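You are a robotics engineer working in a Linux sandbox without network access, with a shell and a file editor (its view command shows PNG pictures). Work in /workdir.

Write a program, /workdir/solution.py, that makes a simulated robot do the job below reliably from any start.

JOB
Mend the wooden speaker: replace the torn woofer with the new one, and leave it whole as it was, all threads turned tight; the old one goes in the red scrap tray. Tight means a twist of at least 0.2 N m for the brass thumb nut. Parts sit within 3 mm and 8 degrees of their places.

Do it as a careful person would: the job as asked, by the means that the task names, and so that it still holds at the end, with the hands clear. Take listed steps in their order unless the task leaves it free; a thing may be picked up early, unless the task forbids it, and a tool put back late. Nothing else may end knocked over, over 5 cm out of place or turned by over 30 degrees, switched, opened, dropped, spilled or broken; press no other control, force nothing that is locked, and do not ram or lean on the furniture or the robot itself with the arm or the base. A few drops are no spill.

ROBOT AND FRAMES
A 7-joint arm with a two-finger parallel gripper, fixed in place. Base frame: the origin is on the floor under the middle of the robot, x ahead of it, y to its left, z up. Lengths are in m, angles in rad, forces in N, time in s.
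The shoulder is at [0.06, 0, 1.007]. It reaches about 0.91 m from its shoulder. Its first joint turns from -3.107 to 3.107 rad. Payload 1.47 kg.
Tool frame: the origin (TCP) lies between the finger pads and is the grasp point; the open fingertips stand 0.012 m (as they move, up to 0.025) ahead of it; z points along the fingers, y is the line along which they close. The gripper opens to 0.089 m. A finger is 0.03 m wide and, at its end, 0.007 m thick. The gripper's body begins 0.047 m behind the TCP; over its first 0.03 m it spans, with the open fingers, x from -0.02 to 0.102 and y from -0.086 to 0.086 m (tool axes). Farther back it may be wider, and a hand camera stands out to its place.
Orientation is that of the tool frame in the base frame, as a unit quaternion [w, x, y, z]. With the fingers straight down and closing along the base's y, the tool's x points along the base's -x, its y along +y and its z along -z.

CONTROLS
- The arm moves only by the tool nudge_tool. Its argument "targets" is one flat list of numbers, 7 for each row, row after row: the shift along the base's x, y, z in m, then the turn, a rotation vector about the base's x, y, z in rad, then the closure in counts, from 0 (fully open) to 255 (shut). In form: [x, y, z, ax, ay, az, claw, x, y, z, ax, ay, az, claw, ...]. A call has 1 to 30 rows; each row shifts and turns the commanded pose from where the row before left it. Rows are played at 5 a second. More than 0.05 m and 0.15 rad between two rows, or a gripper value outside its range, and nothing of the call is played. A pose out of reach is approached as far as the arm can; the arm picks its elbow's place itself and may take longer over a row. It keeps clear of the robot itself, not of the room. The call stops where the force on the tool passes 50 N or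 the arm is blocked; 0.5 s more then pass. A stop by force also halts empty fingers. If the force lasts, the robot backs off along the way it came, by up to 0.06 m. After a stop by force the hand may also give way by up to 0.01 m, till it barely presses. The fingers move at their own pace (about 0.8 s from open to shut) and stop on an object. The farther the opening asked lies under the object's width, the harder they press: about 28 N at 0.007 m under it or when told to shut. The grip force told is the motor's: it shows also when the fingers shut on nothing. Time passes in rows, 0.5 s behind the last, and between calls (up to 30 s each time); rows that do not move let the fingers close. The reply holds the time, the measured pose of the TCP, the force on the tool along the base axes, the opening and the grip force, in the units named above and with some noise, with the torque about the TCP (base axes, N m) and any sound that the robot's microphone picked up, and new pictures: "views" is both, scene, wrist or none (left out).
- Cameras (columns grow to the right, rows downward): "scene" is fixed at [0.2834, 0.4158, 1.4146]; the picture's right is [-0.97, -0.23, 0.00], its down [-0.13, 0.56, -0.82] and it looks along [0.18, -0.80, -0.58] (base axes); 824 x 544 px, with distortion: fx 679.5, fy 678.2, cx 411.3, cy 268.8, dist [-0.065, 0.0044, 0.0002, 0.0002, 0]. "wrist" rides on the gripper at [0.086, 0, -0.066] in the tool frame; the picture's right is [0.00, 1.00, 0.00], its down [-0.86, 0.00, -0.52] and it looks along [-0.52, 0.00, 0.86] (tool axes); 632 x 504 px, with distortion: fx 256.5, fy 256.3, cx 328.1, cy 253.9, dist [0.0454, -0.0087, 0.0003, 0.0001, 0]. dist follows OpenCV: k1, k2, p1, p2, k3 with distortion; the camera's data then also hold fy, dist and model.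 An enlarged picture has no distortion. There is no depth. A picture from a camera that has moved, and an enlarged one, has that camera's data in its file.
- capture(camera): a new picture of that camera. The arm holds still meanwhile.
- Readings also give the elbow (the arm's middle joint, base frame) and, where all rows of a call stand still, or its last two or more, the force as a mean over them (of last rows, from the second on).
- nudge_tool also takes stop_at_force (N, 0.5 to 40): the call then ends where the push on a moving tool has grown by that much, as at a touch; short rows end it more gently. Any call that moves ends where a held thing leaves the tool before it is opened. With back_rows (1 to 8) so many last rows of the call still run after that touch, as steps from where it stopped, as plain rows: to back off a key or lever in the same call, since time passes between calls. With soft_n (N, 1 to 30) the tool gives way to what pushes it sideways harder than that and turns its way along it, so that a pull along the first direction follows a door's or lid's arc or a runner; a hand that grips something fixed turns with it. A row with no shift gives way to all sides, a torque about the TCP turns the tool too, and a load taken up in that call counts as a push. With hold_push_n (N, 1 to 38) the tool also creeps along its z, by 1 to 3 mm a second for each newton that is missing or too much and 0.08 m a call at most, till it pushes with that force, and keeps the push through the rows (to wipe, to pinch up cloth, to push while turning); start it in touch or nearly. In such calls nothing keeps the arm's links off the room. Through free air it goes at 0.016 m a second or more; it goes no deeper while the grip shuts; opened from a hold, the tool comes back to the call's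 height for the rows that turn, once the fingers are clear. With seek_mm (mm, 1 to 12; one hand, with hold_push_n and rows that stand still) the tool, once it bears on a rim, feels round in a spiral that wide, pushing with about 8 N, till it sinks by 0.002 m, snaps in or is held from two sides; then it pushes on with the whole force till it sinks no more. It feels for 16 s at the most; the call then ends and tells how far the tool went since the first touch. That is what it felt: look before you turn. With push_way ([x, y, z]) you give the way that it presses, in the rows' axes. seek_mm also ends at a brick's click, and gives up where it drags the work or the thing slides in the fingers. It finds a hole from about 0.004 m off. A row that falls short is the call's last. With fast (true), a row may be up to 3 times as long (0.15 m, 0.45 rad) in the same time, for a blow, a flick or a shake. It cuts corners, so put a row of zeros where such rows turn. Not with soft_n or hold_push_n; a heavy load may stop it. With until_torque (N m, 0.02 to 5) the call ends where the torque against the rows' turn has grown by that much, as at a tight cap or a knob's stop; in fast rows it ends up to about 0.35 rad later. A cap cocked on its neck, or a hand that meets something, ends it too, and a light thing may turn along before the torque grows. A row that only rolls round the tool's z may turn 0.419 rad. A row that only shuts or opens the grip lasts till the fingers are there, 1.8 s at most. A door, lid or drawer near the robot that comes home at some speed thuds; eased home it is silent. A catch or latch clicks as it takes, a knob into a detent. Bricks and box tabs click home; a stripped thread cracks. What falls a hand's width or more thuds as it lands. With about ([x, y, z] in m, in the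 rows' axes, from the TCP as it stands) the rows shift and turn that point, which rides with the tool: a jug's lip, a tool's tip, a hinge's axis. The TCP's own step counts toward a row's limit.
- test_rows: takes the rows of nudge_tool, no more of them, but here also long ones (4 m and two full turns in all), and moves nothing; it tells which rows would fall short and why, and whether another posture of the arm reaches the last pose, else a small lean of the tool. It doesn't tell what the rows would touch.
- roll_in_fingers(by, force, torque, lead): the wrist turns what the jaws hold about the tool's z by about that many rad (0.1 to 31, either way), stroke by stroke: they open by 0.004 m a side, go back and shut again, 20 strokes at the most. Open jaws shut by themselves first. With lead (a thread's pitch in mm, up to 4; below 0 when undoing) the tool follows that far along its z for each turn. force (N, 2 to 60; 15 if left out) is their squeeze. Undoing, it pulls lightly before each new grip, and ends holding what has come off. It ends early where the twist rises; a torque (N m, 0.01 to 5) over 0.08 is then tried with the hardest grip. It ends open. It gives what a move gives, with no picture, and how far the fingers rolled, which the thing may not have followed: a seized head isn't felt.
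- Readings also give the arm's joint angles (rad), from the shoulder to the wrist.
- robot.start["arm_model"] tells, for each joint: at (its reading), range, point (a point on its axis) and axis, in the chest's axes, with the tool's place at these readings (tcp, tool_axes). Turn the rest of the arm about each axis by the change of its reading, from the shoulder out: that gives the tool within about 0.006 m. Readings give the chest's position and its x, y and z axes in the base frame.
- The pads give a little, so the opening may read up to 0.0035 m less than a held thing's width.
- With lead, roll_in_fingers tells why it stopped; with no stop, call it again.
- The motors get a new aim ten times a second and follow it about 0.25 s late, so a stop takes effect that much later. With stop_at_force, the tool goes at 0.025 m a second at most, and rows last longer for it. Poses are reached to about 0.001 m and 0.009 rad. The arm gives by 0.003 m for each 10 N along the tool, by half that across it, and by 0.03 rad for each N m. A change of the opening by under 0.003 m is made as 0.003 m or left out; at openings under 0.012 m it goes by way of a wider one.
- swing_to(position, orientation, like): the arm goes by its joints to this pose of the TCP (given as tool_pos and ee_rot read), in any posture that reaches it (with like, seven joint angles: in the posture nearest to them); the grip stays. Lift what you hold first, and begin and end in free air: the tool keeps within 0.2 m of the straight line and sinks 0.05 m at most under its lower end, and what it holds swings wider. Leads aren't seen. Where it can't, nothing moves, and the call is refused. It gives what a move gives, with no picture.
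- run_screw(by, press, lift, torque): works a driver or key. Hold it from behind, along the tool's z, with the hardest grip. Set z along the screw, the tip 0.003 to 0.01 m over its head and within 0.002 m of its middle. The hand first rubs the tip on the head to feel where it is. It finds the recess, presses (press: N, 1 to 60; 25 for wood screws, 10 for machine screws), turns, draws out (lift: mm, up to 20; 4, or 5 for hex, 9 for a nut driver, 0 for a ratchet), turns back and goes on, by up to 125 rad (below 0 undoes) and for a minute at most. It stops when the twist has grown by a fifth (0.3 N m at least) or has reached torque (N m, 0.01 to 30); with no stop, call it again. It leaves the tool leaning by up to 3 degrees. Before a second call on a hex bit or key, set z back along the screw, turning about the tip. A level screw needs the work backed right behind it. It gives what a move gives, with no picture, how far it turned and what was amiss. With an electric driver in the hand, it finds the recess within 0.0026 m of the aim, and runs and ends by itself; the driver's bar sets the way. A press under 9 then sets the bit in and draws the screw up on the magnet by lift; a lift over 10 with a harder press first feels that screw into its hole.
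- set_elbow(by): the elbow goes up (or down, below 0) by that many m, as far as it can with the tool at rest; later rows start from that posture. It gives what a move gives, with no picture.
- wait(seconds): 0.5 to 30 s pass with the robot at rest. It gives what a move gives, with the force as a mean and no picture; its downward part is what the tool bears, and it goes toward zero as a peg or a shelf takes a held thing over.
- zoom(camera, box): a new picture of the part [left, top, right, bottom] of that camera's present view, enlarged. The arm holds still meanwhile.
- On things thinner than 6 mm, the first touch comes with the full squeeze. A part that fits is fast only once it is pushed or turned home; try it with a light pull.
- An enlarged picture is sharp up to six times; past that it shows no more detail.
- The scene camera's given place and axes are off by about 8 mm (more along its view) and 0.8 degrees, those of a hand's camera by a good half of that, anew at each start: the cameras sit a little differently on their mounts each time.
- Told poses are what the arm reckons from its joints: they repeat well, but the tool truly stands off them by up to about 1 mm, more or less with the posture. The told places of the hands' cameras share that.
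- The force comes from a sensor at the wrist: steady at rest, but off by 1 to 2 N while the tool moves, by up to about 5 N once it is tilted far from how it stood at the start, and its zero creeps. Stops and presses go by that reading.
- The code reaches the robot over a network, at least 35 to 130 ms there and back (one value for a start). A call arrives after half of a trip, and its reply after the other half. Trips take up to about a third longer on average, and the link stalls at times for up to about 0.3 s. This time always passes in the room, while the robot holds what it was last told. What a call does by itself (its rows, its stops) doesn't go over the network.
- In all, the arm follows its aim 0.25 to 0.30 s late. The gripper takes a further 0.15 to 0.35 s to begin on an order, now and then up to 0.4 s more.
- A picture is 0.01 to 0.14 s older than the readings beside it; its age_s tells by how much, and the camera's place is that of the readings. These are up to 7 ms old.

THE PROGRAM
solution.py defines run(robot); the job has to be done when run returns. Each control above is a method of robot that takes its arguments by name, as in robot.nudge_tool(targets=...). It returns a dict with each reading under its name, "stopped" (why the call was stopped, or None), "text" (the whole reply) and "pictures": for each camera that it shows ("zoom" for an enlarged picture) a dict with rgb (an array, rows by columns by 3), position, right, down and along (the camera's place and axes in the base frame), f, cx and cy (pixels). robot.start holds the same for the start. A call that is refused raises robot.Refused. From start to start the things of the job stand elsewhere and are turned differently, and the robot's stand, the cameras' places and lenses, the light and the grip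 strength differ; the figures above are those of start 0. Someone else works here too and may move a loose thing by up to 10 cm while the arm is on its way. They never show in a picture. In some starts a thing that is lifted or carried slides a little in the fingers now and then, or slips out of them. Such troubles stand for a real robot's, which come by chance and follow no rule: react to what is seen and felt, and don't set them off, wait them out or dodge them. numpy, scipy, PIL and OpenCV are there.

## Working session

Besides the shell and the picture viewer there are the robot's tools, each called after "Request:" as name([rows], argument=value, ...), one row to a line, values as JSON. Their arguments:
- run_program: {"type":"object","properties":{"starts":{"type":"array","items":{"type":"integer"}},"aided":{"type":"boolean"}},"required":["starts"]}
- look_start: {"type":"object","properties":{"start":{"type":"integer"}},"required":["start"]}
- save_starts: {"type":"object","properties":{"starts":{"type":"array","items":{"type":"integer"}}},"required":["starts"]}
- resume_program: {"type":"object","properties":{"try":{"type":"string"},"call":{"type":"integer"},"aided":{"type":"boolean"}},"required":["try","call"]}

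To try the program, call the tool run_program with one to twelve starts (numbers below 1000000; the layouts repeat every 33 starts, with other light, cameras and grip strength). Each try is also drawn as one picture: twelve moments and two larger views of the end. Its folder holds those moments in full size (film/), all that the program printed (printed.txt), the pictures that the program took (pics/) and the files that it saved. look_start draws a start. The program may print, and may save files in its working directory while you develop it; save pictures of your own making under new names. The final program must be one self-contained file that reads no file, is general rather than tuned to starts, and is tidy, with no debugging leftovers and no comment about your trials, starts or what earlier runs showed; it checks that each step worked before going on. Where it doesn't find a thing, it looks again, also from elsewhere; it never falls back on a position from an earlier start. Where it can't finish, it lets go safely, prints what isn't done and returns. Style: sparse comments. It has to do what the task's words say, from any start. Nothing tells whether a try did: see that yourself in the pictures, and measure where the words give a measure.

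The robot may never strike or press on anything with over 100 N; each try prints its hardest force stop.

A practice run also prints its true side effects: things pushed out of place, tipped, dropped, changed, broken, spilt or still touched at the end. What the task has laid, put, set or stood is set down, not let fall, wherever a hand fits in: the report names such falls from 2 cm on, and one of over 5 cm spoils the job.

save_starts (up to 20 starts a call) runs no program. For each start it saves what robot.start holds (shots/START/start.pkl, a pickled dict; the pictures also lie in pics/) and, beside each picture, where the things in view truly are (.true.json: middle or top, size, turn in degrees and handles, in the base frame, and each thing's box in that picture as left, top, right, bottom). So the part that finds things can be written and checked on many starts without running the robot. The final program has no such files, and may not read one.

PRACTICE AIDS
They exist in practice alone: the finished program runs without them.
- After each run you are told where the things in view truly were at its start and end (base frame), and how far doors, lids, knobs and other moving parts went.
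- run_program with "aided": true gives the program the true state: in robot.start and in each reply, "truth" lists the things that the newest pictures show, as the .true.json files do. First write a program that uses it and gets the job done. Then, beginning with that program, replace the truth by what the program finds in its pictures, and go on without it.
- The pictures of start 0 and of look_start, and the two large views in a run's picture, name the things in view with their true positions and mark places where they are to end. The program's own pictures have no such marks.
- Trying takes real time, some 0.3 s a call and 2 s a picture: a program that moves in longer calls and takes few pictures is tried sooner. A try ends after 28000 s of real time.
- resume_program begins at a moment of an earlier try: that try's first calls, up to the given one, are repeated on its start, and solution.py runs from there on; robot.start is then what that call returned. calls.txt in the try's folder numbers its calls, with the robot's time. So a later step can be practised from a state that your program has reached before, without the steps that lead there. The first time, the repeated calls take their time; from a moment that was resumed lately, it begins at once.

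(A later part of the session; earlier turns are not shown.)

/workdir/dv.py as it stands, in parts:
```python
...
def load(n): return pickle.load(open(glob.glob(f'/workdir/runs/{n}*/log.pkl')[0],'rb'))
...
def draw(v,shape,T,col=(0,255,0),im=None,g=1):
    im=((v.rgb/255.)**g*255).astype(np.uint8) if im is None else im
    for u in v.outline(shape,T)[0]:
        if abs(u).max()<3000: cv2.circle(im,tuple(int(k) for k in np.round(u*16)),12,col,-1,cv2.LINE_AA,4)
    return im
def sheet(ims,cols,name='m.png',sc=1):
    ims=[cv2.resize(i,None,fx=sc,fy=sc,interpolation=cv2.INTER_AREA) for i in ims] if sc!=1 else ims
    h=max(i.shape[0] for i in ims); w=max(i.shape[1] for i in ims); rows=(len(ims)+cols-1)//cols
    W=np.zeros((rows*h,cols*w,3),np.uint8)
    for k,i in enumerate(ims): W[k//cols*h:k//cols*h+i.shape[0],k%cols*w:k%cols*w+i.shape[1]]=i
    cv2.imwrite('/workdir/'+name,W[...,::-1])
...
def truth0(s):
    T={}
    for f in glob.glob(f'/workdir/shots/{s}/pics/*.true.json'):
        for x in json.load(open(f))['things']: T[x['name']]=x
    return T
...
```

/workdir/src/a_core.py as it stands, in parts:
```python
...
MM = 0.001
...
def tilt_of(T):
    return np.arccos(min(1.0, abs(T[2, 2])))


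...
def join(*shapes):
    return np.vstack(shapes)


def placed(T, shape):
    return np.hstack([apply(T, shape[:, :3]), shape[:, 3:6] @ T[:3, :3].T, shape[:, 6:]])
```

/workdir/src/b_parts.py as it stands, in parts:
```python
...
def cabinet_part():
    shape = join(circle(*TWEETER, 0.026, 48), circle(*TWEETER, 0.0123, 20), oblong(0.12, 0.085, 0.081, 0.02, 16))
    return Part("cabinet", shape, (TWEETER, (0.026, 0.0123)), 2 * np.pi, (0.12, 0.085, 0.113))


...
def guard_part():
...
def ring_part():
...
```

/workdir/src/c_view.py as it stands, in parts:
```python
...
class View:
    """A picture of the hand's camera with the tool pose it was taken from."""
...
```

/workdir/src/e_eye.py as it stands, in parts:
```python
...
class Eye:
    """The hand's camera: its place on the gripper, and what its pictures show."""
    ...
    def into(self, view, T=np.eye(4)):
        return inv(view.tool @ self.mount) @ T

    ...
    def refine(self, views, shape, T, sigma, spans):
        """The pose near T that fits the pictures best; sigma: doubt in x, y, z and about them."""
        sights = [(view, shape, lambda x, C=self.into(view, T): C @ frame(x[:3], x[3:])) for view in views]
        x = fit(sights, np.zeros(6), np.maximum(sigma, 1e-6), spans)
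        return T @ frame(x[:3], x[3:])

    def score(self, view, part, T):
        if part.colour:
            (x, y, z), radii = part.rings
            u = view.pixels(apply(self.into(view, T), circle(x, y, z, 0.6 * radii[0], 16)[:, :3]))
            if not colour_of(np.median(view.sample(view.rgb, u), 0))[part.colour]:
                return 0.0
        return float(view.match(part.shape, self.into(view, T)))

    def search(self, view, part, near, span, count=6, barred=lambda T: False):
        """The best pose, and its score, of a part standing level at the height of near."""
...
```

```bash
cd /workdir && cat src/g_job.py
```

```text
# ---------------------------------------------------------------- the job

FOUND = 0.42
ROLL_STEP = 0.415
ROLL_STOP = 2.85
THREAD = 6.5 * MM


class Job:
    def __init__(self, robot):
        self.arm = Arm(robot)
        self.eye = Eye(self.arm)
        self.cabinet, self.tray = cabinet_part(), tray_part()
        self.torn, self.woofer = woofer_part("torn woofer"), woofer_part("new woofer")
        self.ring, self.guard = ring_part(), guard_part()
        self.nuts = [nut_part(side) for side in SIDES]
        self.caps = [cap_part("red", -1), cap_part("black", 1)]
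        self.fitted = [self.torn, self.ring, *self.nuts, *self.caps, self.guard]
        self.bench = None
        self.held = None
        self.hold = None

    def steps(self):
        loose = [self.guard, *self.caps, *self.nuts, self.ring]
        return [(self.survey,), *[(self.take_off, part) for part in loose], (self.scrap, self.torn),
                *[(self.put_on, part) for part in (self.woofer, self.ring, *self.nuts, *self.caps, self.guard)]]

    # ------------------------------------------------------------ getting about

    def cruise(self):
        """A height of the TCP at which the hand and what it holds pass over the speaker."""
        tallest = 0.14 if self.guard in self.fitted else self.cabinet.size[2]
        return TABLE + tallest + 0.02 + (self.held.grip[2] if self.held else 0.027)

    def go(self, T):
        if not self.arm.travel(T, self.cruise()):
            raise Retry("the arm was stopped on its way: " + self.arm.stopped)

    def lower(self, T, force, beyond=5 * MM):
        """Straight down until the hand bears on something; tells how far above T that was."""
        arm, near = self.arm, raised(T, 5 * MM)
        if arm.height < near[2, 3] + MM or arm.move(near, 4 * MM, stop_at_force=force):
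            arm.move(raised(T, -beyond), 1.5 * MM, stop_at_force=force)
        log('lower', (arm.tool[:3, 3] - T[:3, 3]) * 1000, brief(arm))  #dbg
        return arm.height - T[2, 3]

    def viewpoint(self, part, yaw):
        place = part.pose[:3, 3]
        T = hand((*place[:2], self.cruise()), yaw) @ frame((0.45 * part.size[0] - 0.055, 0, 0))
        if workable(T, 0):
            return T
        return within_reach(hand(polar(radius(place) - 0.12, bearing(place), self.cruise() + 0.03),
                                 bearing(place), 0.6))

    # ------------------------------------------------------------ finding

    def speaker(self):
        """The cabinet with what is on it, as one thing to look for."""
        shapes = [placed(part.seat, part.shape) for part in self.fitted if part in (self.ring, self.guard)]
        return replace(self.cabinet, shape=join(self.cabinet.shape, *shapes))

    def marks(self):
        """The sharp edges by which the cabinet's place is measured."""
        shapes = [circle(*TWEETER, 0.026, 48), circle(*TWEETER, 0.0123, 20)]
        shapes += [circle(a * 0.107, b * 0.072, 0.092, 0.0032, 10) for a in SIDES for b in SIDES
                   if self.guard not in self.fitted]
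        for nut in self.nuts:
            x, y, z = nut.seat[:3, 3]
            bare = join(rod((x, y, z + 0.002), (x, y, 0.111), 8, 0.003), circle(x, y, 0.113, 0.002, 10))
            shapes.append(placed(nut.seat, nut.shape) if nut in self.fitted else bare)
        if self.torn in self.fitted:
            shapes.append(circle(BORE, 0, 0.0843, 0.04, 60))
        elif self.woofer not in self.fitted:
            shapes.append(circle(BORE, 0, 0.082, 0.0468, 60))
        return join(*shapes)

    def on_cabinet(self, T):
        return bool(footprint(self.cabinet, self.cabinet.pose, T[:3, 3], 0.01))

    def sweep(self, bearings, reach=0.43):
        views = []
        for angle in sorted(bearings, reverse=bool(bearing(self.arm.tool[:3, 3]) > np.mean(bearings))):
            if abs(angle) < 2.3:
                self.go(hand(polar(reach, angle, TABLE + 0.34), angle, 0.72))
                views.append(self.eye.look())
        return views

    def spot_in(self, views, part, barred=lambda T: False):
        found = [(None, 0.0)]
        for view in views:
            middle = polar(0.6, bearing(view.tool[:3, 3]), TABLE)
            if part is self.tray:
                found.append(self.eye.search_tray(view, part, middle, 0.45))
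            else:
                found.append(self.eye.search(view, part, middle, 0.45, barred=barred))
        T, score = max(found, key=lambda f: f[1])
        log('spot_in', part.name, pp(T), round(score, 2))  #dbg
        return T if score > FOUND else None

    def survey(self):
        arm, scene = self.arm, self.arm.robot.start["pictures"]["scene"]
        eye, way = np.array(scene["position"]), np.array(scene["along"])
        middle, here = bearing(eye + way * (TABLE - eye[2]) / way[2]), bearing(arm.tool[:3, 3])
        arm.swing(hand(polar(0.43, here, TABLE + 0.34), here, 0.72))
        views, missing, measured = [], "the cabinet", False
        for offsets, reach in (((-1, -0.5, 0, 0.5, 1), 0.43), ((-1.45, -0.25, 0.75, 1.45), 0.38),
                               ((-2, -0.75, 0.25, 1.25, 2), 0.5)):
            views += self.sweep(middle + np.array(offsets), reach)
            if not measured:
                self.cabinet.pose = self.spot_in(views, self.speaker())
                measured = self.cabinet.pose is not None and self.calibrate()
            if not measured:
                continue
            for view in views:
                view.mask(self.eye.mount)
            self.tray.pose = self.spot_in(views, self.tray)
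            self.woofer.pose = self.spot_in(views, self.woofer, self.on_cabinet)
            if self.tray.pose is None or self.woofer.pose is None:
                missing = "the scrap tray" if self.tray.pose is None else "the new woofer"
                continue
            self.bench = Bench(self.eye, views, self.tray, [self.cabinet, self.tray, self.woofer])
            if any(self.plan_spots(margin) for margin in ((0.02,) if len(views) <= 5 else (0.02, 0.012, 0.006))):
                return
            missing = "room to lay the parts aside"
        raise Unfinished(missing + " was not found")

    def calibrate(self):
        speaker, sightings = self.speaker(), []
        shape = join(self.marks(), placed(self.ring.seat, self.ring.shape[:-68]),
                     placed(self.guard.seat, self.guard.shape))
        for k, roll in enumerate((-0.8, -2.3, 2.3, 0.8)):
            place = speaker.pose[:3, 3]
            T = hand((*place[:2], TABLE + 0.215), bearing(place) - roll) @ frame((0, 0.035 * (-1) ** k, 0))
            self.go(within_reach(T))
            self.arm.rest()
            view = self.eye.look(apply(speaker.pose, speaker.shape[:, :3]), 0.02)
            T, score = self.eye.search(view, speaker, place, 0.13, count=10)
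            if T is not None:
                T = self.eye.refine([view], speaker.shape, T, [0.01] * 3 + [0.02] * 3, np.array([5, 3, 2, 1]) * MM)
                score = self.eye.score(view, speaker, T)
            log('calib view', pp(T), round(score, 2), self.arm.joints)  #dbg
            if score > FOUND:
                speaker.pose = level(*T[:2, 3], TABLE, yaw_of(T))
                sightings = [(v, P) for v, P in sightings if gap(P, T) < 0.04] + [(view, T)]
        if len(sightings) < 3:
            return False
        self.cabinet.pose = self.eye.calibrate(shape, sightings)
        for view, _ in sightings:  #dbg
            self.track_cabinet(view)  #dbg
        return True

    def plan_spots(self, margin):
        taken = [(thing, thing.pose) for thing in self.bench.things]
        for part in (self.guard, self.ring, self.woofer, *self.nuts, *self.caps):
            if part is self.woofer:
                grip = self.choose_grip(part)[0]
                if tilt_of(grip) < 0.01:
                    continue
            else:
                grip = self.seat_grip(part)
            part.spot = self.bench.find_spot(part, grip, self.seat(part) @ grip, taken, margin, 0.69)
            log('spot', part.name, pp(part.spot), margin)  #dbg
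            if part.spot is None:
                return False
            taken.append((part, part.spot))
        return True

    def seat(self, part):
        return self.cabinet.pose @ part.seat

    def track_cabinet(self, view):
        old = self.cabinet.pose
        T = self.eye.refine([view], self.marks(), old, (MM, MM, MM, 0, 0, 0.01), np.array([1.5, 0.8, 0.6]) * MM)
        log('cabinet', diff(old, T), round(float(view.match(self.marks(), self.eye.into(view, T))), 2),  #dbg
            round(self.eye.score(view, self.speaker(), T), 2))  #dbg

    def locate(self, part, yaw):
        """Looks closely at a part that stands on the bench, and hunts for it if it has gone."""
        for _ in range(5):
            self.go(self.viewpoint(part, yaw))
            self.arm.rest()
            view = self.eye.look(apply(part.pose, part.shape[:, :3]), 0.02)
            near = (*part.pose[:2, 3], TABLE)
            if part is self.tray:
                T, score = self.eye.search_tray(view, part, near, 0.1)
            else:
                T, score = self.eye.search(view, part, near, 0.025)
            log('locate', part.name, pp(T), round(score, 2), diff(part.pose, T))  #dbg
            if score < FOUND:
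                self.hunt(part)
                continue
            T = level(*T[:2, 3], TABLE, yaw_of(T))
            old, part.pose = part.pose, min(part.alike(T), key=lambda P: abs(wrap(yaw_of(P) - yaw_of(part.pose))))
            if gap(old, T) < 0.012:
                return
        raise Unfinished(f"the {part.name} was not found")

    def hunt(self, part):
        raise Unfinished(f"the {part.name} was not found")

    # ------------------------------------------------------------ gripping

    def seat_grip(self, part):
        for grip in part.grips():
            if workable(self.seat(part) @ grip, part.mesh + 0.02):
                return grip
        raise Unfinished(f"the place of the {part.name} is out of reach")

    def choose_grip(self, part, goals=(), lift=0.03):
        """A grip, the pose to take the part in and the goal for it, with the most room for the hand."""
        poses = [part.pose] if part in self.fitted else part.alike(part.pose)
        options, least = [], None
        for rank, grip in enumerate(part.grips()):
            if least is not None and tilt_of(grip) > least + 0.01:
                break
            for goal in [T for T in goals if workable(T @ grip, lift)] if goals else [None]:
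                for pose in [T for T in poses if workable(T @ grip, 0.03 + part.mesh * (part in self.fitted))]:
                    least = tilt_of(grip)
                    ends = [T @ grip for T in (pose, goal) if T is not None]
                    cost = 0.1 * rank + 0.05 * abs(roll_of(ends[0]) - roll_of(ends[-1]))
                    cost += 2000 * sum(self.bench.crowding(T, part) for T in ends)
                    options.append((cost, grip, pose, goal))
        return min(options, key=lambda option: option[0])[1:] if options else (None, None, None)

    def holding(self):
        return self.held is not None and -0.005 < self.arm.opening - self.held.width < 0.004

    def grasp(self, part, grip):
        arm, tool = self.arm, part.pose @ grip
        arm.set_claw(part.opening)
        self.go(raised(tool, 0.03))
        arm.settle(raised(tool, 0.03))
        if not arm.move(tool, 5 * MM, stop_at_force=5):
            raise Retry(f"the fingers met something over the {part.name}")
        arm.settle(tool)
        arm.grip(0)
        self.held, self.hold = part, inv(arm.tool) @ part.pose
        log('grasp', part.name, diff(tool, arm.tool), round(tilt_of(grip), 2), brief(arm))  #dbg
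        if not self.holding():
            raise Retry(f"the fingers missed the {part.name}")
        self.hold = frame((0, -apply(self.hold, part.grip)[1], 0)) @ self.hold

    def lift(self, height):
        part = self.held
        self.arm.rise(0.012, 2 * MM)
        log('lift', brief(self.arm))  #dbg
        if not (self.holding() and self.arm.rise(max(height - 0.012, 0.005), 6 * MM) and self.holding()):
            raise Retry(f"the {part.name} did not come along")
        if part in self.fitted:
            self.fitted.remove(part)

    def check_hold(self, also=()):
        """Measures how the part sits in the fingers; tells how far that is from what was thought."""
        part, old = self.held, self.arm.tool @ self.hold
        if not self.holding():
            raise Retry(f"the {part.name} has slipped out of the fingers")
        view = self.eye.look(np.vstack([apply(old, part.shape[:, :3]), *also]), 0.012)
        if part.repeat:
            T = self.eye.refine([view], part.shape, old, [4 * MM] * 3 + [0.06] * 3, np.array([4, 2, 1, 0.6]) * MM)
        else:
            T = self.eye.refine([view], part.shape, old, [MM, 0.3 * MM, MM, 0, 0.03, 0], np.array([2, 1, 0.5]) * MM)
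        log('hold', part.name, diff(old, T), round(self.eye.score(view, part, T), 2), truth(part, T))  #dbg
        if part.repeat:
            self.hold = inv(view.tool) @ T
        return view, np.abs(apply(T, part.shape[:, :3]) - apply(old, part.shape[:, :3])).max()

    def let_go(self):
        arm, part = self.arm, self.held
        part.pose = arm.tool @ self.hold
        arm.grip(part.opening)
        self.held = None
        arm.rise(0.03, 0.01)

    def set_down(self, goal):
        part = self.held
        self.go(raised(goal, 0.05) @ inv(self.hold))
        self.check_hold()
        short = self.lower(goal @ inv(self.hold), 3.5)
        if not self.holding() or not -4 * MM < short < 8 * MM:
            raise Retry(f"the {part.name} did not come down on the bench")
        self.let_go()
        part.pose = goal

    # ------------------------------------------------------------ threads

    def stroke(self, way, most, **options):
        """Turns the gripped nut as far as the wrist goes, following the thread; way 1 undoes."""
        arm, before = self.arm, self.arm.joints[6]
        count = int(min(ROLL_STOP + way * before, most) / ROLL_STEP)
        arm.play([(0, 0, way * ROLL_STEP * PITCH / (2 * np.pi), 0, 0, way * ROLL_STEP)] * count, **options)
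        log('stroke', count, arm.tool[:3, 3], brief(arm))  #dbg
        return way * (before - arm.joints[6])

    def spin(self, nut, way, angle, **options):
        arm = self.arm
        while angle > ROLL_STEP:
            if ROLL_STOP + way * arm.joints[6] < min(angle, 2.0):
                arm.set_claw(nut.opening)
                count = int((ROLL_STOP - way * arm.joints[6]) / ROLL_STEP)
                arm.play([np.zeros(6)] * 3 + [(0, 0, 0, 0, 0, -way * ROLL_STEP)] * count)
                arm.grip(0)
            turned = self.stroke(way, angle, **options)
            if arm.stopped or turned < 0.1:
                return
            angle -= turned

    def unscrew(self, nut):
        arm = self.arm
        self.spin(nut, 1, 2 * np.pi * (THREAD / PITCH + 0.3))
        for _ in range(3):
            arm.read(arm.robot.roll_in_fingers(by=-20, lead=-PITCH / MM, force=30))
            log('undo', arm.tool[:3, 3], brief(arm))  #dbg
            if "come off" in arm.stopped:
                arm.grip(0)
                return
        raise Retry("a thumb nut does not come off")

    def screw_down(self, nut):
        arm = self.arm
        self.spin(nut, -1, 2 * np.pi * (THREAD / PITCH - 0.6), until_torque=0.15)
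        for _ in range(3):
            arm.read(arm.robot.roll_in_fingers(by=14, lead=PITCH / MM, force=30, torque=0.32))
            log('tighten', arm.tool[:3, 3], brief(arm))  #dbg
            if arm.stopped:
                return
        raise Retry("a thumb nut does not come tight")

    # ------------------------------------------------------------ the steps

    def pull_out(self, part, grip):
        part.pose = self.seat(part)
        self.go(self.viewpoint(part, heading(part.pose @ grip)))
        self.arm.rest()
        view = self.eye.look(apply(self.cabinet.pose, self.marks()[:, :3]))
        self.track_cabinet(view)
        part.pose = self.seat(part)
        self.inspect(part, view)  #dbg
        self.grasp(part, grip)
        if part in self.nuts:
            hold = self.hold
            self.unscrew(part)
            self.hold = hold
        self.lift(part.mesh + 0.01)
        self.check_hold()  #dbg

    def take_off(self, part):
        self.pull_out(part, self.seat_grip(part))
        self.set_down(part.spot)

    def scrap(self, part):
        tray = self.tray
        self.locate(tray, bearing(tray.pose[:3, 3]))
        part.pose = self.seat(part)
        grip, _, goal = self.choose_grip(part, [T @ level(-0.0165, 0, 0.004) for T in tray.alike(tray.pose)], 0.05)
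        self.pull_out(part, grip)
        self.set_down(goal)

    def fetch(self, part):
        for _ in range(3):
            grip, pose, _ = self.choose_grip(part, [self.seat(part)], part.mesh + 0.02)
            self.locate(part, bearing(part.pose[:3, 3]) if grip is None else heading(pose @ grip))
            grip, pose, _ = self.choose_grip(part, [self.seat(part)], part.mesh + 0.02)
            if grip is not None and tilt_of(grip) < tilt_of(self.seat_grip(part)) + 0.06:
                part.pose = pose
                self.grasp(part, grip)
                self.check_hold()  #dbg
                self.lift(0.02)
                return
            self.bring_near(part)
        raise Unfinished(f"the {part.name} could not be brought within reach")

    def bring_near(self, part):
        grip, part.pose, _ = self.choose_grip(part)
        taken = [(other, other.pose) for other in (*self.bench.things, self.guard, self.ring, *self.nuts, *self.caps)
                 if other is not part]
        for margin in (0.02, 0.012, 0.006):
            spot = self.bench.find_spot(part, grip, self.seat(part) @ grip, taken, margin, 0.69)
            if spot is not None:
                break
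        self.grasp(part, grip)
        self.lift(0.02)
        self.set_down(spot)

    def inspect(self, part, view):
        seat = self.seat(part)
        if part.repeat:
            T = self.eye.refine([view], part.shape, seat, [3 * MM] * 3 + [0.05] * 3, np.array([3, 1.5, 0.7]) * MM)
        else:
            T = self.eye.refine([view], part.shape, seat, (0.2 * MM, 0.2 * MM, 5 * MM, 0, 0, 0),
                                np.array([3, 1.5, 0.7]) * MM)
        log('inspect', part.name, diff(seat, T), round(self.eye.score(view, part, T), 2), truth(part, T))  #dbg

    def put_on(self, part):
        arm = self.arm
        self.fetch(part)
        self.go(raised(self.seat(part), part.mesh + 0.012) @ inv(self.hold))
        for _ in range(3):
            arm.settle(raised(self.seat(part), part.mesh + 0.008) @ inv(self.hold))
            view, change = self.check_hold([apply(self.cabinet.pose, self.marks()[:68, :3])])
            self.track_cabinet(view)
            if change < 1.5 * MM:
                break
        home = self.seat(part) @ inv(self.hold)
        arm.settle(raised(home, part.mesh + 0.003))
        if part in self.nuts:
            self.lower(raised(home, THREAD), 3.5)
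            self.screw_down(part)
        else:
            self.lower(home, 4)
            arm.move(raised(home, -0.012), 1.5 * MM, stop_at_force=part.push)
            log('push', (arm.tool[:3, 3] - home[:3, 3]) * 1000, brief(arm))  #dbg
        self.let_go()
        self.fitted.append(part)
        part.pose = self.seat(part)
        self.go(self.viewpoint(part, heading(home)))
        arm.rest()
        view = self.eye.look(apply(part.pose, part.shape[:, :3]), 0.03)
        self.inspect(part, view)


def run(robot):
    job = Job(robot)
    for step, *parts in job.steps():
        step(*parts)
```

```bash
cd /workdir && cat src/z_dev.py dv.py
```

```text
import pickle, traceback, time
np.set_printoptions(precision=2, suppress=True, linewidth=200)
DEV = dict(calls=0, t=0.0, truth=None, views=[], n=0)
RESUME = None
STOP = None
def log(*a):
    with open('log.txt', 'a') as f: print('%4d %5.0f' % (DEV['calls'], DEV['t']), *a, file=f)
def pp(T):
    return 'none' if T is None else '(%.4f %.4f %.4f y%.1f t%.1f)' % (*T[:3, 3], np.degrees(yaw_of(T)), np.degrees(tilt_of(T)))
def diff(A, B):
    if A is None or B is None: return 'none'
    D = inv(A) @ B
    return '[%.2f %.2f %.2f mm | %.1f %.1f %.1f deg]' % (*D[:3, 3] * 1000, *np.degrees(turn_of(D)))
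def brief(arm):
    skip = ('tool_pos','ee_rot','joint angles','elbow','chest','joints allow','t:','ft_force','torque:','gripper_width','finger_force','mean force')
    txt = ' | '.join(l for l in arm.text.split('\n') if not l.startswith(skip))
    txt = txt.replace('the force on the tool changed by as much as was asked; the commanded pose now lies on the row\'s line, as far along as the tool got', 'FORCE')
    return 'w%.4f F%s T%s j7 %.2f %s' % (arm.opening, arm.force, arm.torque, arm.joints[6], txt)
def truth(part, T):
    key = {'new woofer': 'woofer', 'red cap': 'red terminal cap', 'black cap': 'black terminal cap', 'thumb nut': 'brass thumb nut'}.get(part.name, part.name)
    L = [x for x in DEV['truth'] or [] if x['name'] == key and 'centre' in x]
    if not L or T is None: return ''
    c = apply(T, (0.0165 if 'woofer' in key else 0, 0, part.size[2] / 2))
    x = min(L, key=lambda x: np.linalg.norm(c - x['centre']))
    return 'true-est %s yaw %.1f tilt %s' % ((x['centre'] - c) * 1000, np.degrees(wrap(np.radians(x['yaw']) - yaw_of(T))), x['tilt'])
def keep(reply, arm, mount):
    P = dict(next(iter(reply['pictures'].values())))
    P['rgb'] = cv2.imencode('.png', np.ascontiguousarray(P['rgb'], np.uint8))[1]
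    job = DEV.get('job')
    P.update(tool=arm.tool, opening=arm.opening, mount=mount, call=DEV['calls'], truth=reply.get('truth'),
             held=job.held and job.held.name, hold=job.hold, cabinet=job.cabinet.pose)
    with open('views.pkl', 'ab') as f: pickle.dump(P, f)
class Proxy:
    def __init__(s, robot): s.r = robot; s.start = robot.start; s.Refused = robot.Refused
    def __getattr__(s, name):
        def call(**k):
            DEV['calls'] += 1
            r = getattr(s.r, name)(**k)
            if 't' in r: DEV['t'] = r['t']
            if r.get('truth'): DEV['truth'] = r['truth']
            st = r.get('stopped') or ''
            heard = [l for l in r['text'].split('\n') if 'heard' in l]
            if heard or (st and 'as much as was asked' not in st): log('   !', name, st[:150], *heard)
            return r
        return call
def parts_of(job): return [job.cabinet, job.tray, job.torn, job.woofer, job.ring, job.guard, *job.nuts, *job.caps]
def save_state(job, k):
    P = parts_of(job)
    S = dict(parts=[(p.pose, p.spot) for p in P], fitted=[P.index(p) for p in job.fitted], mount=job.eye.mount, claw=job.arm.claw,
             bench={a: b for a, b in job.bench.__dict__.items() if a not in ('things', 'grid')} if job.bench else None, calls=DEV['calls'], start=job.arm.robot.start)
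    pickle.dump(S, open('state%02d.pkl' % k, 'wb'))
def load_state(robot, path):
    S = pickle.load(open(path, 'rb'))
    robot.start = S['start']; job = Job(robot); P = parts_of(job)
    for p, (pose, spot) in zip(P, S['parts']): p.pose, p.spot = pose, spot
    job.fitted = [P[i] for i in S['fitted']]; job.eye.mount = S['mount']; job.arm.claw = S['claw']
    job.bench = Bench.__new__(Bench); job.bench.__dict__.update(S['bench']); job.bench.things = [job.cabinet, job.tray, job.woofer]
    job.bench.grid = job.eye.top_view(job.eye.lens, job.eye.lens.rgb, np.array([*SHOULDER[:2], TABLE]), 0.95, CELL)[0]
    DEV['calls'] = S['calls']; job.arm.rest()
    return job
def run(robot):
    robot = Proxy(robot)
    first = 0
    if RESUME: first = RESUME[1]; job = load_state(robot, '/workdir/runs/%s/state%02d.pkl' % RESUME)
    else: job = Job(robot)
    DEV['job'] = job
    try:
        for k, (step, *parts) in enumerate(job.steps()):
            if k < first: continue
            if k: save_state(job, k)
            if STOP is not None and k >= STOP: break
            log('== step', k, step.__name__, *[p.name for p in parts])
            (job.attempt(step, *parts) if hasattr(job, 'attempt') else step(*parts))
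        log('== end'); print('done')
    except Exception as e:
        log(traceback.format_exc()); print('FAILED', repr(e))
    if hasattr(job, 'withdraw') and STOP is None: job.withdraw()
import glob,pickle,os
log=lambda *a: None
keep=log
exec(''.join(open(f).read() for f in sorted(glob.glob('/workdir/src/[a-y]_*.py'))))
np.set_printoptions(precision=4,suppress=True,linewidth=170)
def load(n): return pickle.load(open(glob.glob(f'/workdir/runs/{n}*/log.pkl')[0],'rb'))
def oldview(P,w=.089,m=None):
    T=np.eye(4); T[:3,:3]=P['tR']; T[:3,3]=P['tp']; return View(P,T,w,M1 if m is None else m)
def draw(v,shape,T,col=(0,255,0),im=None,g=1):
    im=((v.rgb/255.)**g*255).astype(np.uint8) if im is None else im
    for u in v.outline(shape,T)[0]:
        if abs(u).max()<3000: cv2.circle(im,tuple(int(k) for k in np.round(u*16)),12,col,-1,cv2.LINE_AA,4)
    return im
def sheet(ims,cols,name='m.png',sc=1):
    ims=[cv2.resize(i,None,fx=sc,fy=sc,interpolation=cv2.INTER_AREA) for i in ims] if sc!=1 else ims
    h=max(i.shape[0] for i in ims); w=max(i.shape[1] for i in ims); rows=(len(ims)+cols-1)//cols
    W=np.zeros((rows*h,cols*w,3),np.uint8)
    for k,i in enumerate(ims): W[k//cols*h:k//cols*h+i.shape[0],k%cols*w:k%cols*w+i.shape[1]]=i
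    cv2.imwrite('/workdir/'+name,W[...,::-1])
M0=np.eye(4); c_,s_=np.cos(np.radians(31.1)),np.sin(np.radians(31.1)); M0[:3,:3]=np.array([[0,1,0],[-c_,0,-s_],[-s_,0,c_]]).T; M0[:3,3]=[.0864,0,-.067]

M1,CAB1=pickle.load(open('/workdir/cal1.pkl','rb'))
import json,types,time
def truth0(s):
    T={}
    for f in glob.glob(f'/workdir/shots/{s}/pics/*.true.json'):
        for x in json.load(open(f))['things']: T[x['name']]=x
    return T
def survey(s):
    D=pickle.load(open(glob.glob(f'/workdir/runs/01[234]_start{s}/survey.pkl')[0],'rb'))
    arm=Arm(types.SimpleNamespace(start=D['start'])); eye=Eye(arm)
    return eye,[View(P,P['tool'],.089,eye.mount) for P in D['views']]
```

```bash
cd /workdir && for s in 1 16 0 8; do echo "=== $s"; cut -c1-260 runs/015_start$s/log.txt | head -40; done; cat t10.py
```

```text
=== 1
   0     0 == step 0 survey
  11    18 spot_in cabinet (0.5907 0.0840 0.7344 y-43.1 t0.0) 0.51
  14    27 calib view (0.5856 0.0757 0.7354 y-43.0 t0.0) 0.57 [-0.35  0.36  0.55  1.66 -0.2   1.17 -0.71]
  17    33 calib view (0.5974 0.0701 0.7358 y-43.0 t0.3) 0.53 [-0.59  0.17  0.73  1.93 -0.13  1.09 -2.25]
  21    44 calib view (0.6026 0.0817 0.7359 y-43.1 t0.2) 0.54 [-0.17  0.17  0.37  1.88 -0.07  1.1   2.4 ]
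  24    51 calib view (0.5907 0.0877 0.7354 y-43.1 t0.1) 0.53 [-0.26  0.41  0.55  1.6  -0.23  1.19  0.99]
  24    51 calib0 [   4.6    -4.58   -7.81   -0.8     3.3    -7.1   594.16   78.83  740.   -743.49] 0.507139670058554
  24    51 calib1 [   4.55   -5.21   -7.68   -3.4     3.7    -6.64  594.23   78.8   740.   -744.38]
  24    51 cabinet [-0.09 -0.15 -0.19 mm | 0.0 -0.0 0.0 deg] 0.5 0.56
  24    51 cabinet [0.04 0.14 0.04 mm | -0.0 -0.0 0.0 deg] 0.59 0.53
  24    51 cabinet [0.07 -0.02 0.19 mm | -0.0 -0.0 0.0 deg] 0.53 0.53
  24    51 cabinet [-0.05 0.01 -0.14 mm | 0.0 0.0 0.0 deg] 0.53 0.53
  24    51 spot_in scrap tray (0.5686 0.3633 0.7395 y135.2 t0.0) 0.68
  24    51 spot_in new woofer (0.8712 0.1946 0.7396 y-114.8 t0.0) 0.72
  24    51 spot wire guard (0.2700 0.4000 0.7400 y40.0 t0.0) 0.02
  24    51 spot clamp ring (0.4250 0.2200 0.7400 y-40.0 t0.0) 0.02
  24    51 spot new woofer (0.4500 0.5500 0.7400 y-140.0 t0.0) 0.02
  24    51 spot thumb nut (0.6650 0.2350 0.7400 y-20.0 t0.0) 0.02
  24    51 spot thumb nut (0.6750 -0.1200 0.7400 y-60.0 t0.0) 0.02
  24    51 spot red cap (0.7350 -0.0700 0.7400 y-50.0 t0.0) 0.02
  24    51 spot black cap (0.7250 -0.1600 0.7400 y-60.0 t0.0) 0.02
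  24    51 == step 1 take_off wire guard
  27    59 cabinet [-0.16 -0.16 -0.22 mm | -0.0 -0.0 -0.1 deg] 0.59 0.48
  27    59 inspect wire guard [-0.44 -0.24 -0.29 mm | 0.5 0.3 -0.0 deg] 0.55 true-est [0.34 0.35 0.79] yaw -0.3 tilt 0
  38    72 grasp wire guard [-0.23 0.09 0.10 mm | 0.2 0.3 0.3 deg] 0.0 w0.0296 F[ 0.  -0.3  0. ] T[0.02 0.09 0.16] j7 1.03 
  39    74    ! nudge_tool  heard: pop
  39    74 lift w0.0296 F[-0.1 -0.2 -1.6] T[ 0.02 -0.02  0.  ] j7 1.02 heard: pop
  41    75 hold wire guard [-0.16 0.03 -0.27 mm | 0.3 0.1 -0.0 deg] 0.54 true-est [ 0.18  0.48 -0.13] yaw -0.3 tilt 0
  43    80 hold wire guard [-0.01 0.15 0.04 mm | -0.5 0.1 0.0 deg] 0.62 true-est [-0.32 -0.32 -0.37] yaw 0.1 tilt 0
  45    85 lower [ 0.13 -0.83  0.47] w0.0296 F[ 0.1 -0.3 -1.4] T[ 0.05  0.02 -0.01] j7 0.67 stopped in row 7: FORCE
  47    88 == end
=== 16
   0     0 == step 0 survey
  11    16 spot_in cabinet (0.6981 -0.0438 0.7380 y-26.4 t0.0) 0.3
  19    33 spot_in cabinet (0.6981 -0.0438 0.7380 y-26.4 t0.0) 0.3
  29    57 spot_in cabinet (0.6981 -0.0438 0.7380 y-26.4 t0.0) 0.3
  29    57 Traceback (most recent call last):
  File "solution.py", line 1219, in run
    (job.attempt(step, *parts) if hasattr(job, 'attempt') else step(*parts))
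                                                               ~~~~^^^^^^^^
  File "solution.py", line 845, in survey
    raise Unfinished(missing + " was not found")
<run_path>.Unfinished: the cabinet was not found

=== 0
   0     0 == step 0 survey
  11    15 spot_in cabinet (0.3441 -0.3951 0.7451 y-88.5 t0.0) 0.41
  17    26 spot_in cabinet (0.3441 -0.3951 0.7451 y-88.5 t0.0) 0.41
  25    44 spot_in cabinet (0.3441 -0.3951 0.7451 y-88.5 t0.0) 0.41
  25    44 Traceback (most recent call last):
  File "solution.py", line 1219, in run
    (job.attempt(step, *parts) if hasattr(job, 'attempt') else step(*parts))
                                                               ~~~~^^^^^^^^
  File "solution.py", line 845, in survey
    raise Unfinished(missing + " was not found")
<run_path>.Unfinished: the cabinet was not found

=== 8
   0     0 == step 0 survey
  11    16 spot_in cabinet (0.6709 0.0416 0.7417 y-41.8 t0.0) 0.52
  14    24 calib view (0.6738 0.0446 0.7456 y-42.1 t0.2) 0.55 [-0.26  0.65  0.44  1.23 -0.27  1.32 -0.69]
  17    30 calib view (0.6791 0.0406 0.7398 y-42.5 t1.0) 0.35 [-0.55  0.53  0.76  1.51 -0.37  1.25 -2.12]
  21    42 calib view (0.6771 0.0430 0.7424 y-42.0 t0.3) 0.32 [ 0.04  0.41  0.09  1.53 -0.04  1.19  2.37]
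  24    47 calib view (0.6757 0.0415 0.7425 y-41.5 t1.4) 0.35 [-0.07  0.64  0.28  1.2  -0.17  1.32  0.93]
  32    64 spot_in cabinet (0.6709 0.0416 0.7417 y-41.8 t0.0) 0.52
  36    78 calib view (0.6740 0.0440 0.7456 y-42.0 t0.2) 0.54 [ 0.35  0.67 -0.5   1.21  0.31  1.34 -1.  ]
  39    84 calib view (0.6785 0.0402 0.7416 y-42.2 t1.1) 0.36 [ 0.26  0.43 -0.28  1.52  0.12  1.2  -2.41]
  43    95 calib view (0.6771 0.0423 0.7424 y-42.2 t0.4) 0.32 [ 0.84  0.64 -1.01  1.5   0.55  1.31  2.  ]
  46   100 calib view (0.6747 0.0411 0.7408 y-41.2 t1.4) 0.32 [ 0.52  0.72 -0.67  1.19  0.43  1.37  0.62]
  55   123 spot_in cabinet (0.6709 0.0416 0.7417 y-41.8 t0.0) 0.52
  59   137 calib view (0.6739 0.0441 0.7456 y-42.0 t0.2) 0.54 [ 0.57  0.79 -0.92  1.2   0.61  1.41 -1.14]
  62   142 calib view (0.6778 0.0404 0.7416 y-42.1 t1.0) 0.37 [ 0.59  0.52 -0.73  1.52  0.35  1.24 -2.56]
  66   154 calib view (0.6769 0.0419 0.7437 y-42.3 t0.7) 0.34 [ 1.    0.96 -1.44  1.46  0.94  1.53  1.82]
  69   160 calib view (0.6745 0.0405 0.7414 y-40.9 t1.5) 0.31 [ 0.71  0.93 -1.16  1.13  0.83  1.53  0.46]
  69   160 Traceback (most recent call last):
  File "solution.py", line 1219, in run
    (job.attempt(step, *parts) if hasattr(job, 'attempt') else step(*parts))
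                                                               ~~~~^^^^^^^^
  File "solution.py", line 845, in survey
    raise Unfinished(missing + " was not found")
<run_path>.Unfinished: the cabinet was not found

from dv import *
import sys
cab,woof,tray=cabinet_part(),woofer_part('w'),tray_part()
out={}
for s in range(33):
    eye,V=survey(s); tr=truth0(s); t0=time.time(); line_=f'{s:2d}'
    res={}
    for part,name in ((cab,'speaker cabinet'),(woof,'woofer'),(tray,'scrap tray')):
        R=[]
        for v in V:
            c=polar(.6,bearing(v.tool[:3,3]),TABLE)
            if part is tray: R.append(eye.search_tray(v,part,c,.45))
            elif part is cab: R.append(eye.search(v,part,c,.45))
            else: R.append(eye.search(v,part,c,.45,barred=lambda T:np.all(abs(apply(inv(res['speaker cabinet']),T[:3,3])[:2])<(.13,.095))))
        T,sc=max(R,key=lambda r:r[1]); res[name]=T
        x=tr.get(name)
        if x is None: line_+=f' | none {sc:.2f}'; continue
        p=np.array((x['handles'][0] if name=='woofer' else x.get('centre',x.get('top')))[:2])
        e=[np.linalg.norm(r[0][:2,3]-p) if r[0] is not None else 9 for r in R]
        bad=max([r[1] for r,k in zip(R,e) if k>.03]+[0])
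        dy=np.degrees(wrap((yaw_of(T)-np.radians(x['yaw']))*(2 if part is tray else 1)))
        line_+=f' | {np.linalg.norm(T[:2,3]-p)*1000:4.1f}mm {dy:5.1f} sc {sc:.2f} n{sum(k<.03 for k in e)} bad {bad:.2f}'
    print(line_,f'{time.time()-t0:.1f}s'); out[s]=res
pickle.dump(out,open('found.pkl','wb'))
```

```bash
cd /workdir && cat >> dv.py <<'EOF'
def views(run):
    out=[]
    with open(glob.glob(f'/workdir/runs/{run}/views.pkl')[0],'rb') as f:
        while True:
            try: P=pickle.load(f)
            except EOFError: return out
            P['rgb']=cv2.imdecode(P['rgb'],1); v=View(P,P['tool'],P['opening'],P['mount']); v.P=P; out.append(v)
def mkeye(mount,lens=None):
    e=Eye.__new__(Eye); e.mount=mount.copy(); e.lens=lens; return e
EOF
cat > t14.py <<'EOF'
from dv import *
V=views('015_start8'); eye=mkeye(V[0].P['mount'])
cab=cabinet_part(); g=guard_part(); r=ring_part()
sp=replace(cab,shape=join(cab.shape,placed(r.seat,r.shape),placed(g.seat,g.shape)))
ims=[]
for v in V[5:9]:
    T,s=eye.search(v,sp,(0.675,0.042,.74),.13,count=10)
    T2=eye.refine([v],sp.shape,T,[0.01] * 3 + [0.02] * 3, np.array([5, 3, 2, 1]) * MM)
    T3,s3=eye.search(v,cab,(0.675,0.042,.74),.13,count=10)
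    T4=eye.refine([v],cab.shape,T3,[0.01] * 3 + [0.02] * 3, np.array([5, 3, 2, 1]) * MM)
    print(T[:3,3],s,T2[:3,3],eye.score(v,sp,T2),T3[:3,3],s3,T4[:3,3],eye.score(v,cab,T4),eye.score(v,sp,T4))
    ims.append(draw(v,sp.shape,eye.into(v,T2)))
sheet(ims,2)
print(truth0(8)['speaker cabinet'])
EOF
python t14.py
```

```text
[0.6748 0.042  0.7409] 0.292344859942659 [0.6753 0.0421 0.7429] 0.349269583138488 [0.6738 0.0426 0.7417] 0.5310674156933983 [0.674 0.044 0.745] 0.610498552495217 0.4814686831417668
[0.6774 0.0408 0.7405] 0.31785463391355057 [0.6772 0.0411 0.7424] 0.40944061415521515 [0.6787 0.0405 0.7406] 0.5792870198499653 [0.6793 0.041  0.7404] 0.611025199678315 0.3114384392437742
[0.6791 0.0418 0.7407] 0.24912003729167584 [0.6776 0.042  0.7431] 0.3453795583641513 [0.6786 0.0422 0.7415] 0.4282558957139334 [0.6761 0.0436 0.7452] 0.621591902020477 0.43478759581393467
[0.6739 0.0437 0.7389] 0.2586358085237006 [0.6767 0.0415 0.742 ] 0.33192707849809294 [0.6741 0.043  0.7418] 0.4677452038935118 [0.6761 0.0434 0.7439] 0.6124345082395363 0.3116521274217429
{'name': 'speaker cabinet', 'centre': [0.674, 0.044, 0.796], 'size': [0.24, 0.17, 0.113], 'yaw': -42.0, 'tilt': 0, 'foot_top_z': [0.74, 0.853], 'box': [321, 281, 557, 490]}
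```

View /workdir/m.png

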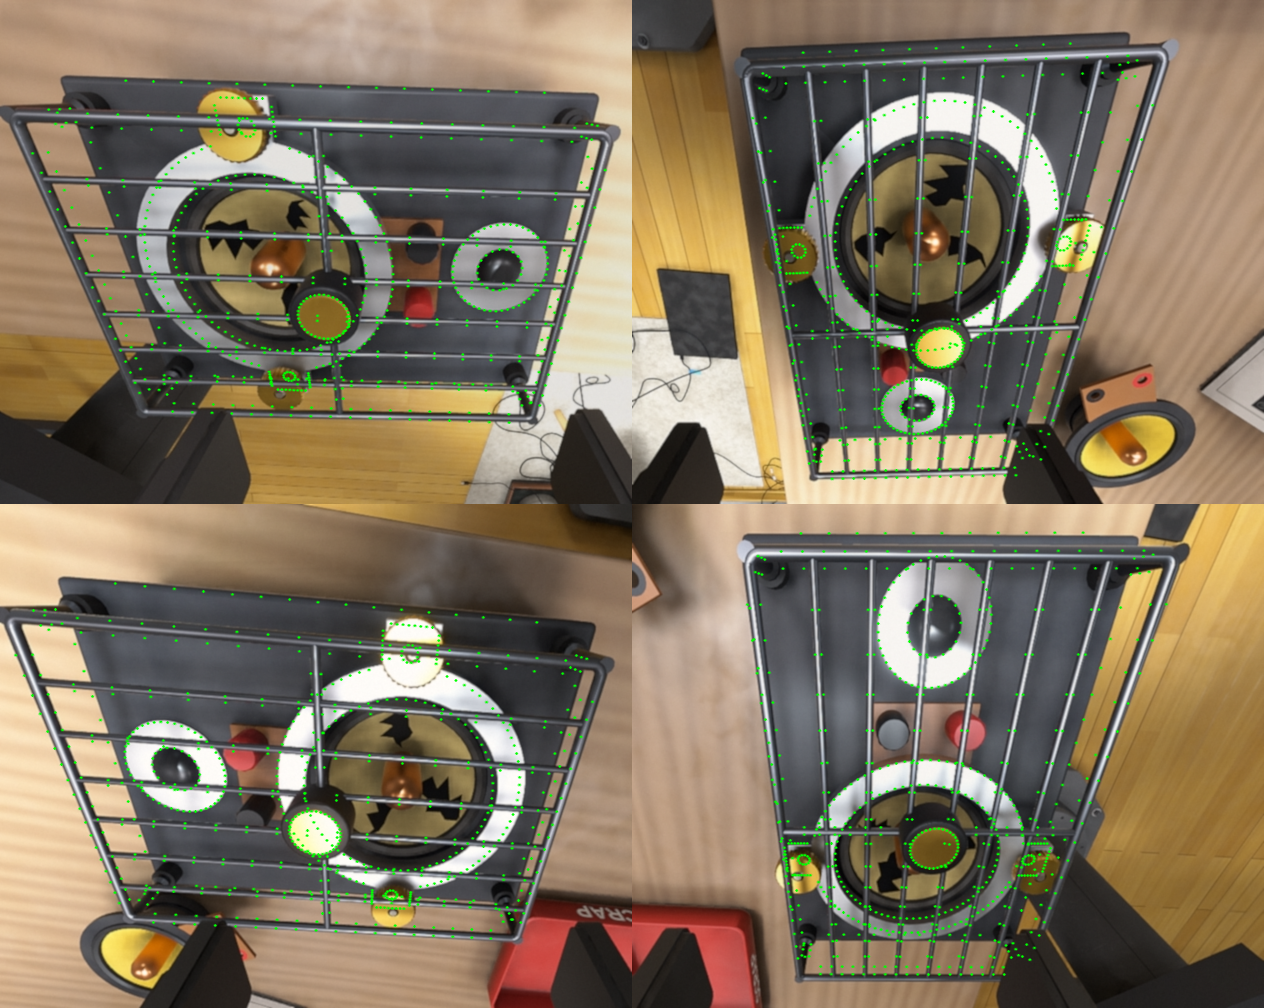

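```bash
cd /workdir && cat > t14.py <<'EOF'
from dv import *
cab=cabinet_part(); g=guard_part(); r=ring_part()
sp=replace(cab,shape=join(cab.shape,placed(r.seat,r.shape),placed(g.seat,g.shape)))
mid=replace(cab,shape=join(cab.shape,placed(r.seat,r.shape[:-68]),placed(g.seat,g.shape[-36:])))
for run,sl,p in (('015_start8',slice(5,9),(0.675,0.042)),('015_start1',slice(5,9),(.59,.084))):
  V=views(run); eye=mkeye(V[0].P['mount'])
  ims=[]
  for v in V[sl]:
    t0=time.time()
    for shp in (cab,mid,sp):
      R=[]
      for dz in (-9,-6,-3,0,3,6,9):
        T,s=eye.search(v,shp,(*p,.74+dz*MM),.13,count=3)
        T=eye.refine([v],shp.shape,T,[0.005] * 3 + [0.007] * 2+[.02], np.array([3, 2, 1]) * MM)
        R.append((eye.score(v,shp,T),eye.score(v,sp,T),T))
      b=max(R,key=lambda r:r[0])
      print(np.array([r[0] for r in R]).round(2),b[2][:3,3],round(b[1],2),round(np.degrees(tilt_of(b[2])),2))
    print(time.time()-t0)
    ims.append(draw(v,sp.shape,eye.into(v,b[2])))
  if run.endswith('8'): sheet(ims,2)
EOF
python t14.py
```

```text
[0.3  0.32 0.48 0.52 0.61 0.61 0.53] [0.6741 0.0441 0.745 ] 0.49 0.29
[0.19 0.19 0.22 0.41 0.66 0.66 0.66] [0.6737 0.0445 0.7456] 0.54 0.34
[0.13 0.19 0.24 0.3  0.55 0.55 0.55] [0.6739 0.0446 0.7456] 0.55 0.2
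2.0739495754241943
[0.38 0.31 0.49 0.59 0.67 0.62 0.53] [0.6753 0.0418 0.7435] 0.44 0.25
[0.24 0.21 0.27 0.45 0.63 0.63 0.63] [0.6737 0.043  0.7453] 0.53 0.19
[0.18 0.22 0.23 0.34 0.46 0.54 0.44] [0.674  0.0432 0.7453] 0.54 0.23
2.072782039642334
[0.29 0.19 0.33 0.44 0.6  0.57 0.57] [0.6748 0.0422 0.7446] 0.43 0.15
[0.19 0.15 0.23 0.39 0.62 0.62 0.62] [0.6747 0.0428 0.7458] 0.5 0.3
[0.15 0.17 0.22 0.27 0.51 0.51 0.51] [0.6749 0.0429 0.7456] 0.51 0.43
1.9996778964996338
[0.25 0.33 0.36 0.63 0.64 0.64 0.57] [0.6748 0.0438 0.7439] 0.47 0.16
[0.22 0.2  0.22 0.67 0.67 0.67 0.67] [0.6749 0.0438 0.7451] 0.54 0.29
[0.15 0.18 0.26 0.26 0.55 0.55 0.55] [0.6752 0.0441 0.7452] 0.55 0.32
2.0938405990600586
[0.63 0.64 0.56 0.54 0.52 0.34 0.28] [0.5863 0.0758 0.7346] 0.47 0.34
[0.65 0.65 0.65 0.65 0.29 0.2  0.15] [0.5857 0.0758 0.7357] 0.57 0.04
[0.41 0.57 0.57 0.46 0.27 0.22 0.12] [0.5856 0.0757 0.7355] 0.57 0.03
1.9927151203155518
[0.47 0.66 0.57 0.52 0.43 0.36 0.31] [0.5976 0.0693 0.7349] 0.49 0.26
[0.44 0.65 0.65 0.42 0.28 0.26 0.18] [0.5973 0.07   0.7359] 0.52 0.16
[0.34 0.45 0.53 0.36 0.28 0.24 0.16] [0.5973 0.07   0.7358] 0.53 0.22
2.0152158737182617
[0.45 0.54 0.54 0.53 0.48 0.39 0.33] [0.6038 0.0841 0.7374] 0.23 0.1
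[0.35 0.63 0.63 0.35 0.29 0.26 0.21] [0.6026 0.0817 0.7362] 0.53 0.15
[0.27 0.53 0.54 0.54 0.25 0.21 0.19] [0.6026 0.0818 0.7359] 0.54 0.16
2.0330047607421875
[0.67 0.67 0.67 0.49 0.45 0.35 0.3 ] [0.5911 0.0878 0.7344] 0.48 0.28
[0.31 0.69 0.69 0.34 0.31 0.24 0.19] [0.5905 0.0877 0.7353] 0.53 0.15
[0.23 0.53 0.53 0.29 0.26 0.22 0.14] [0.5907 0.0877 0.7354] 0.53 0.07
2.07639741897583
```

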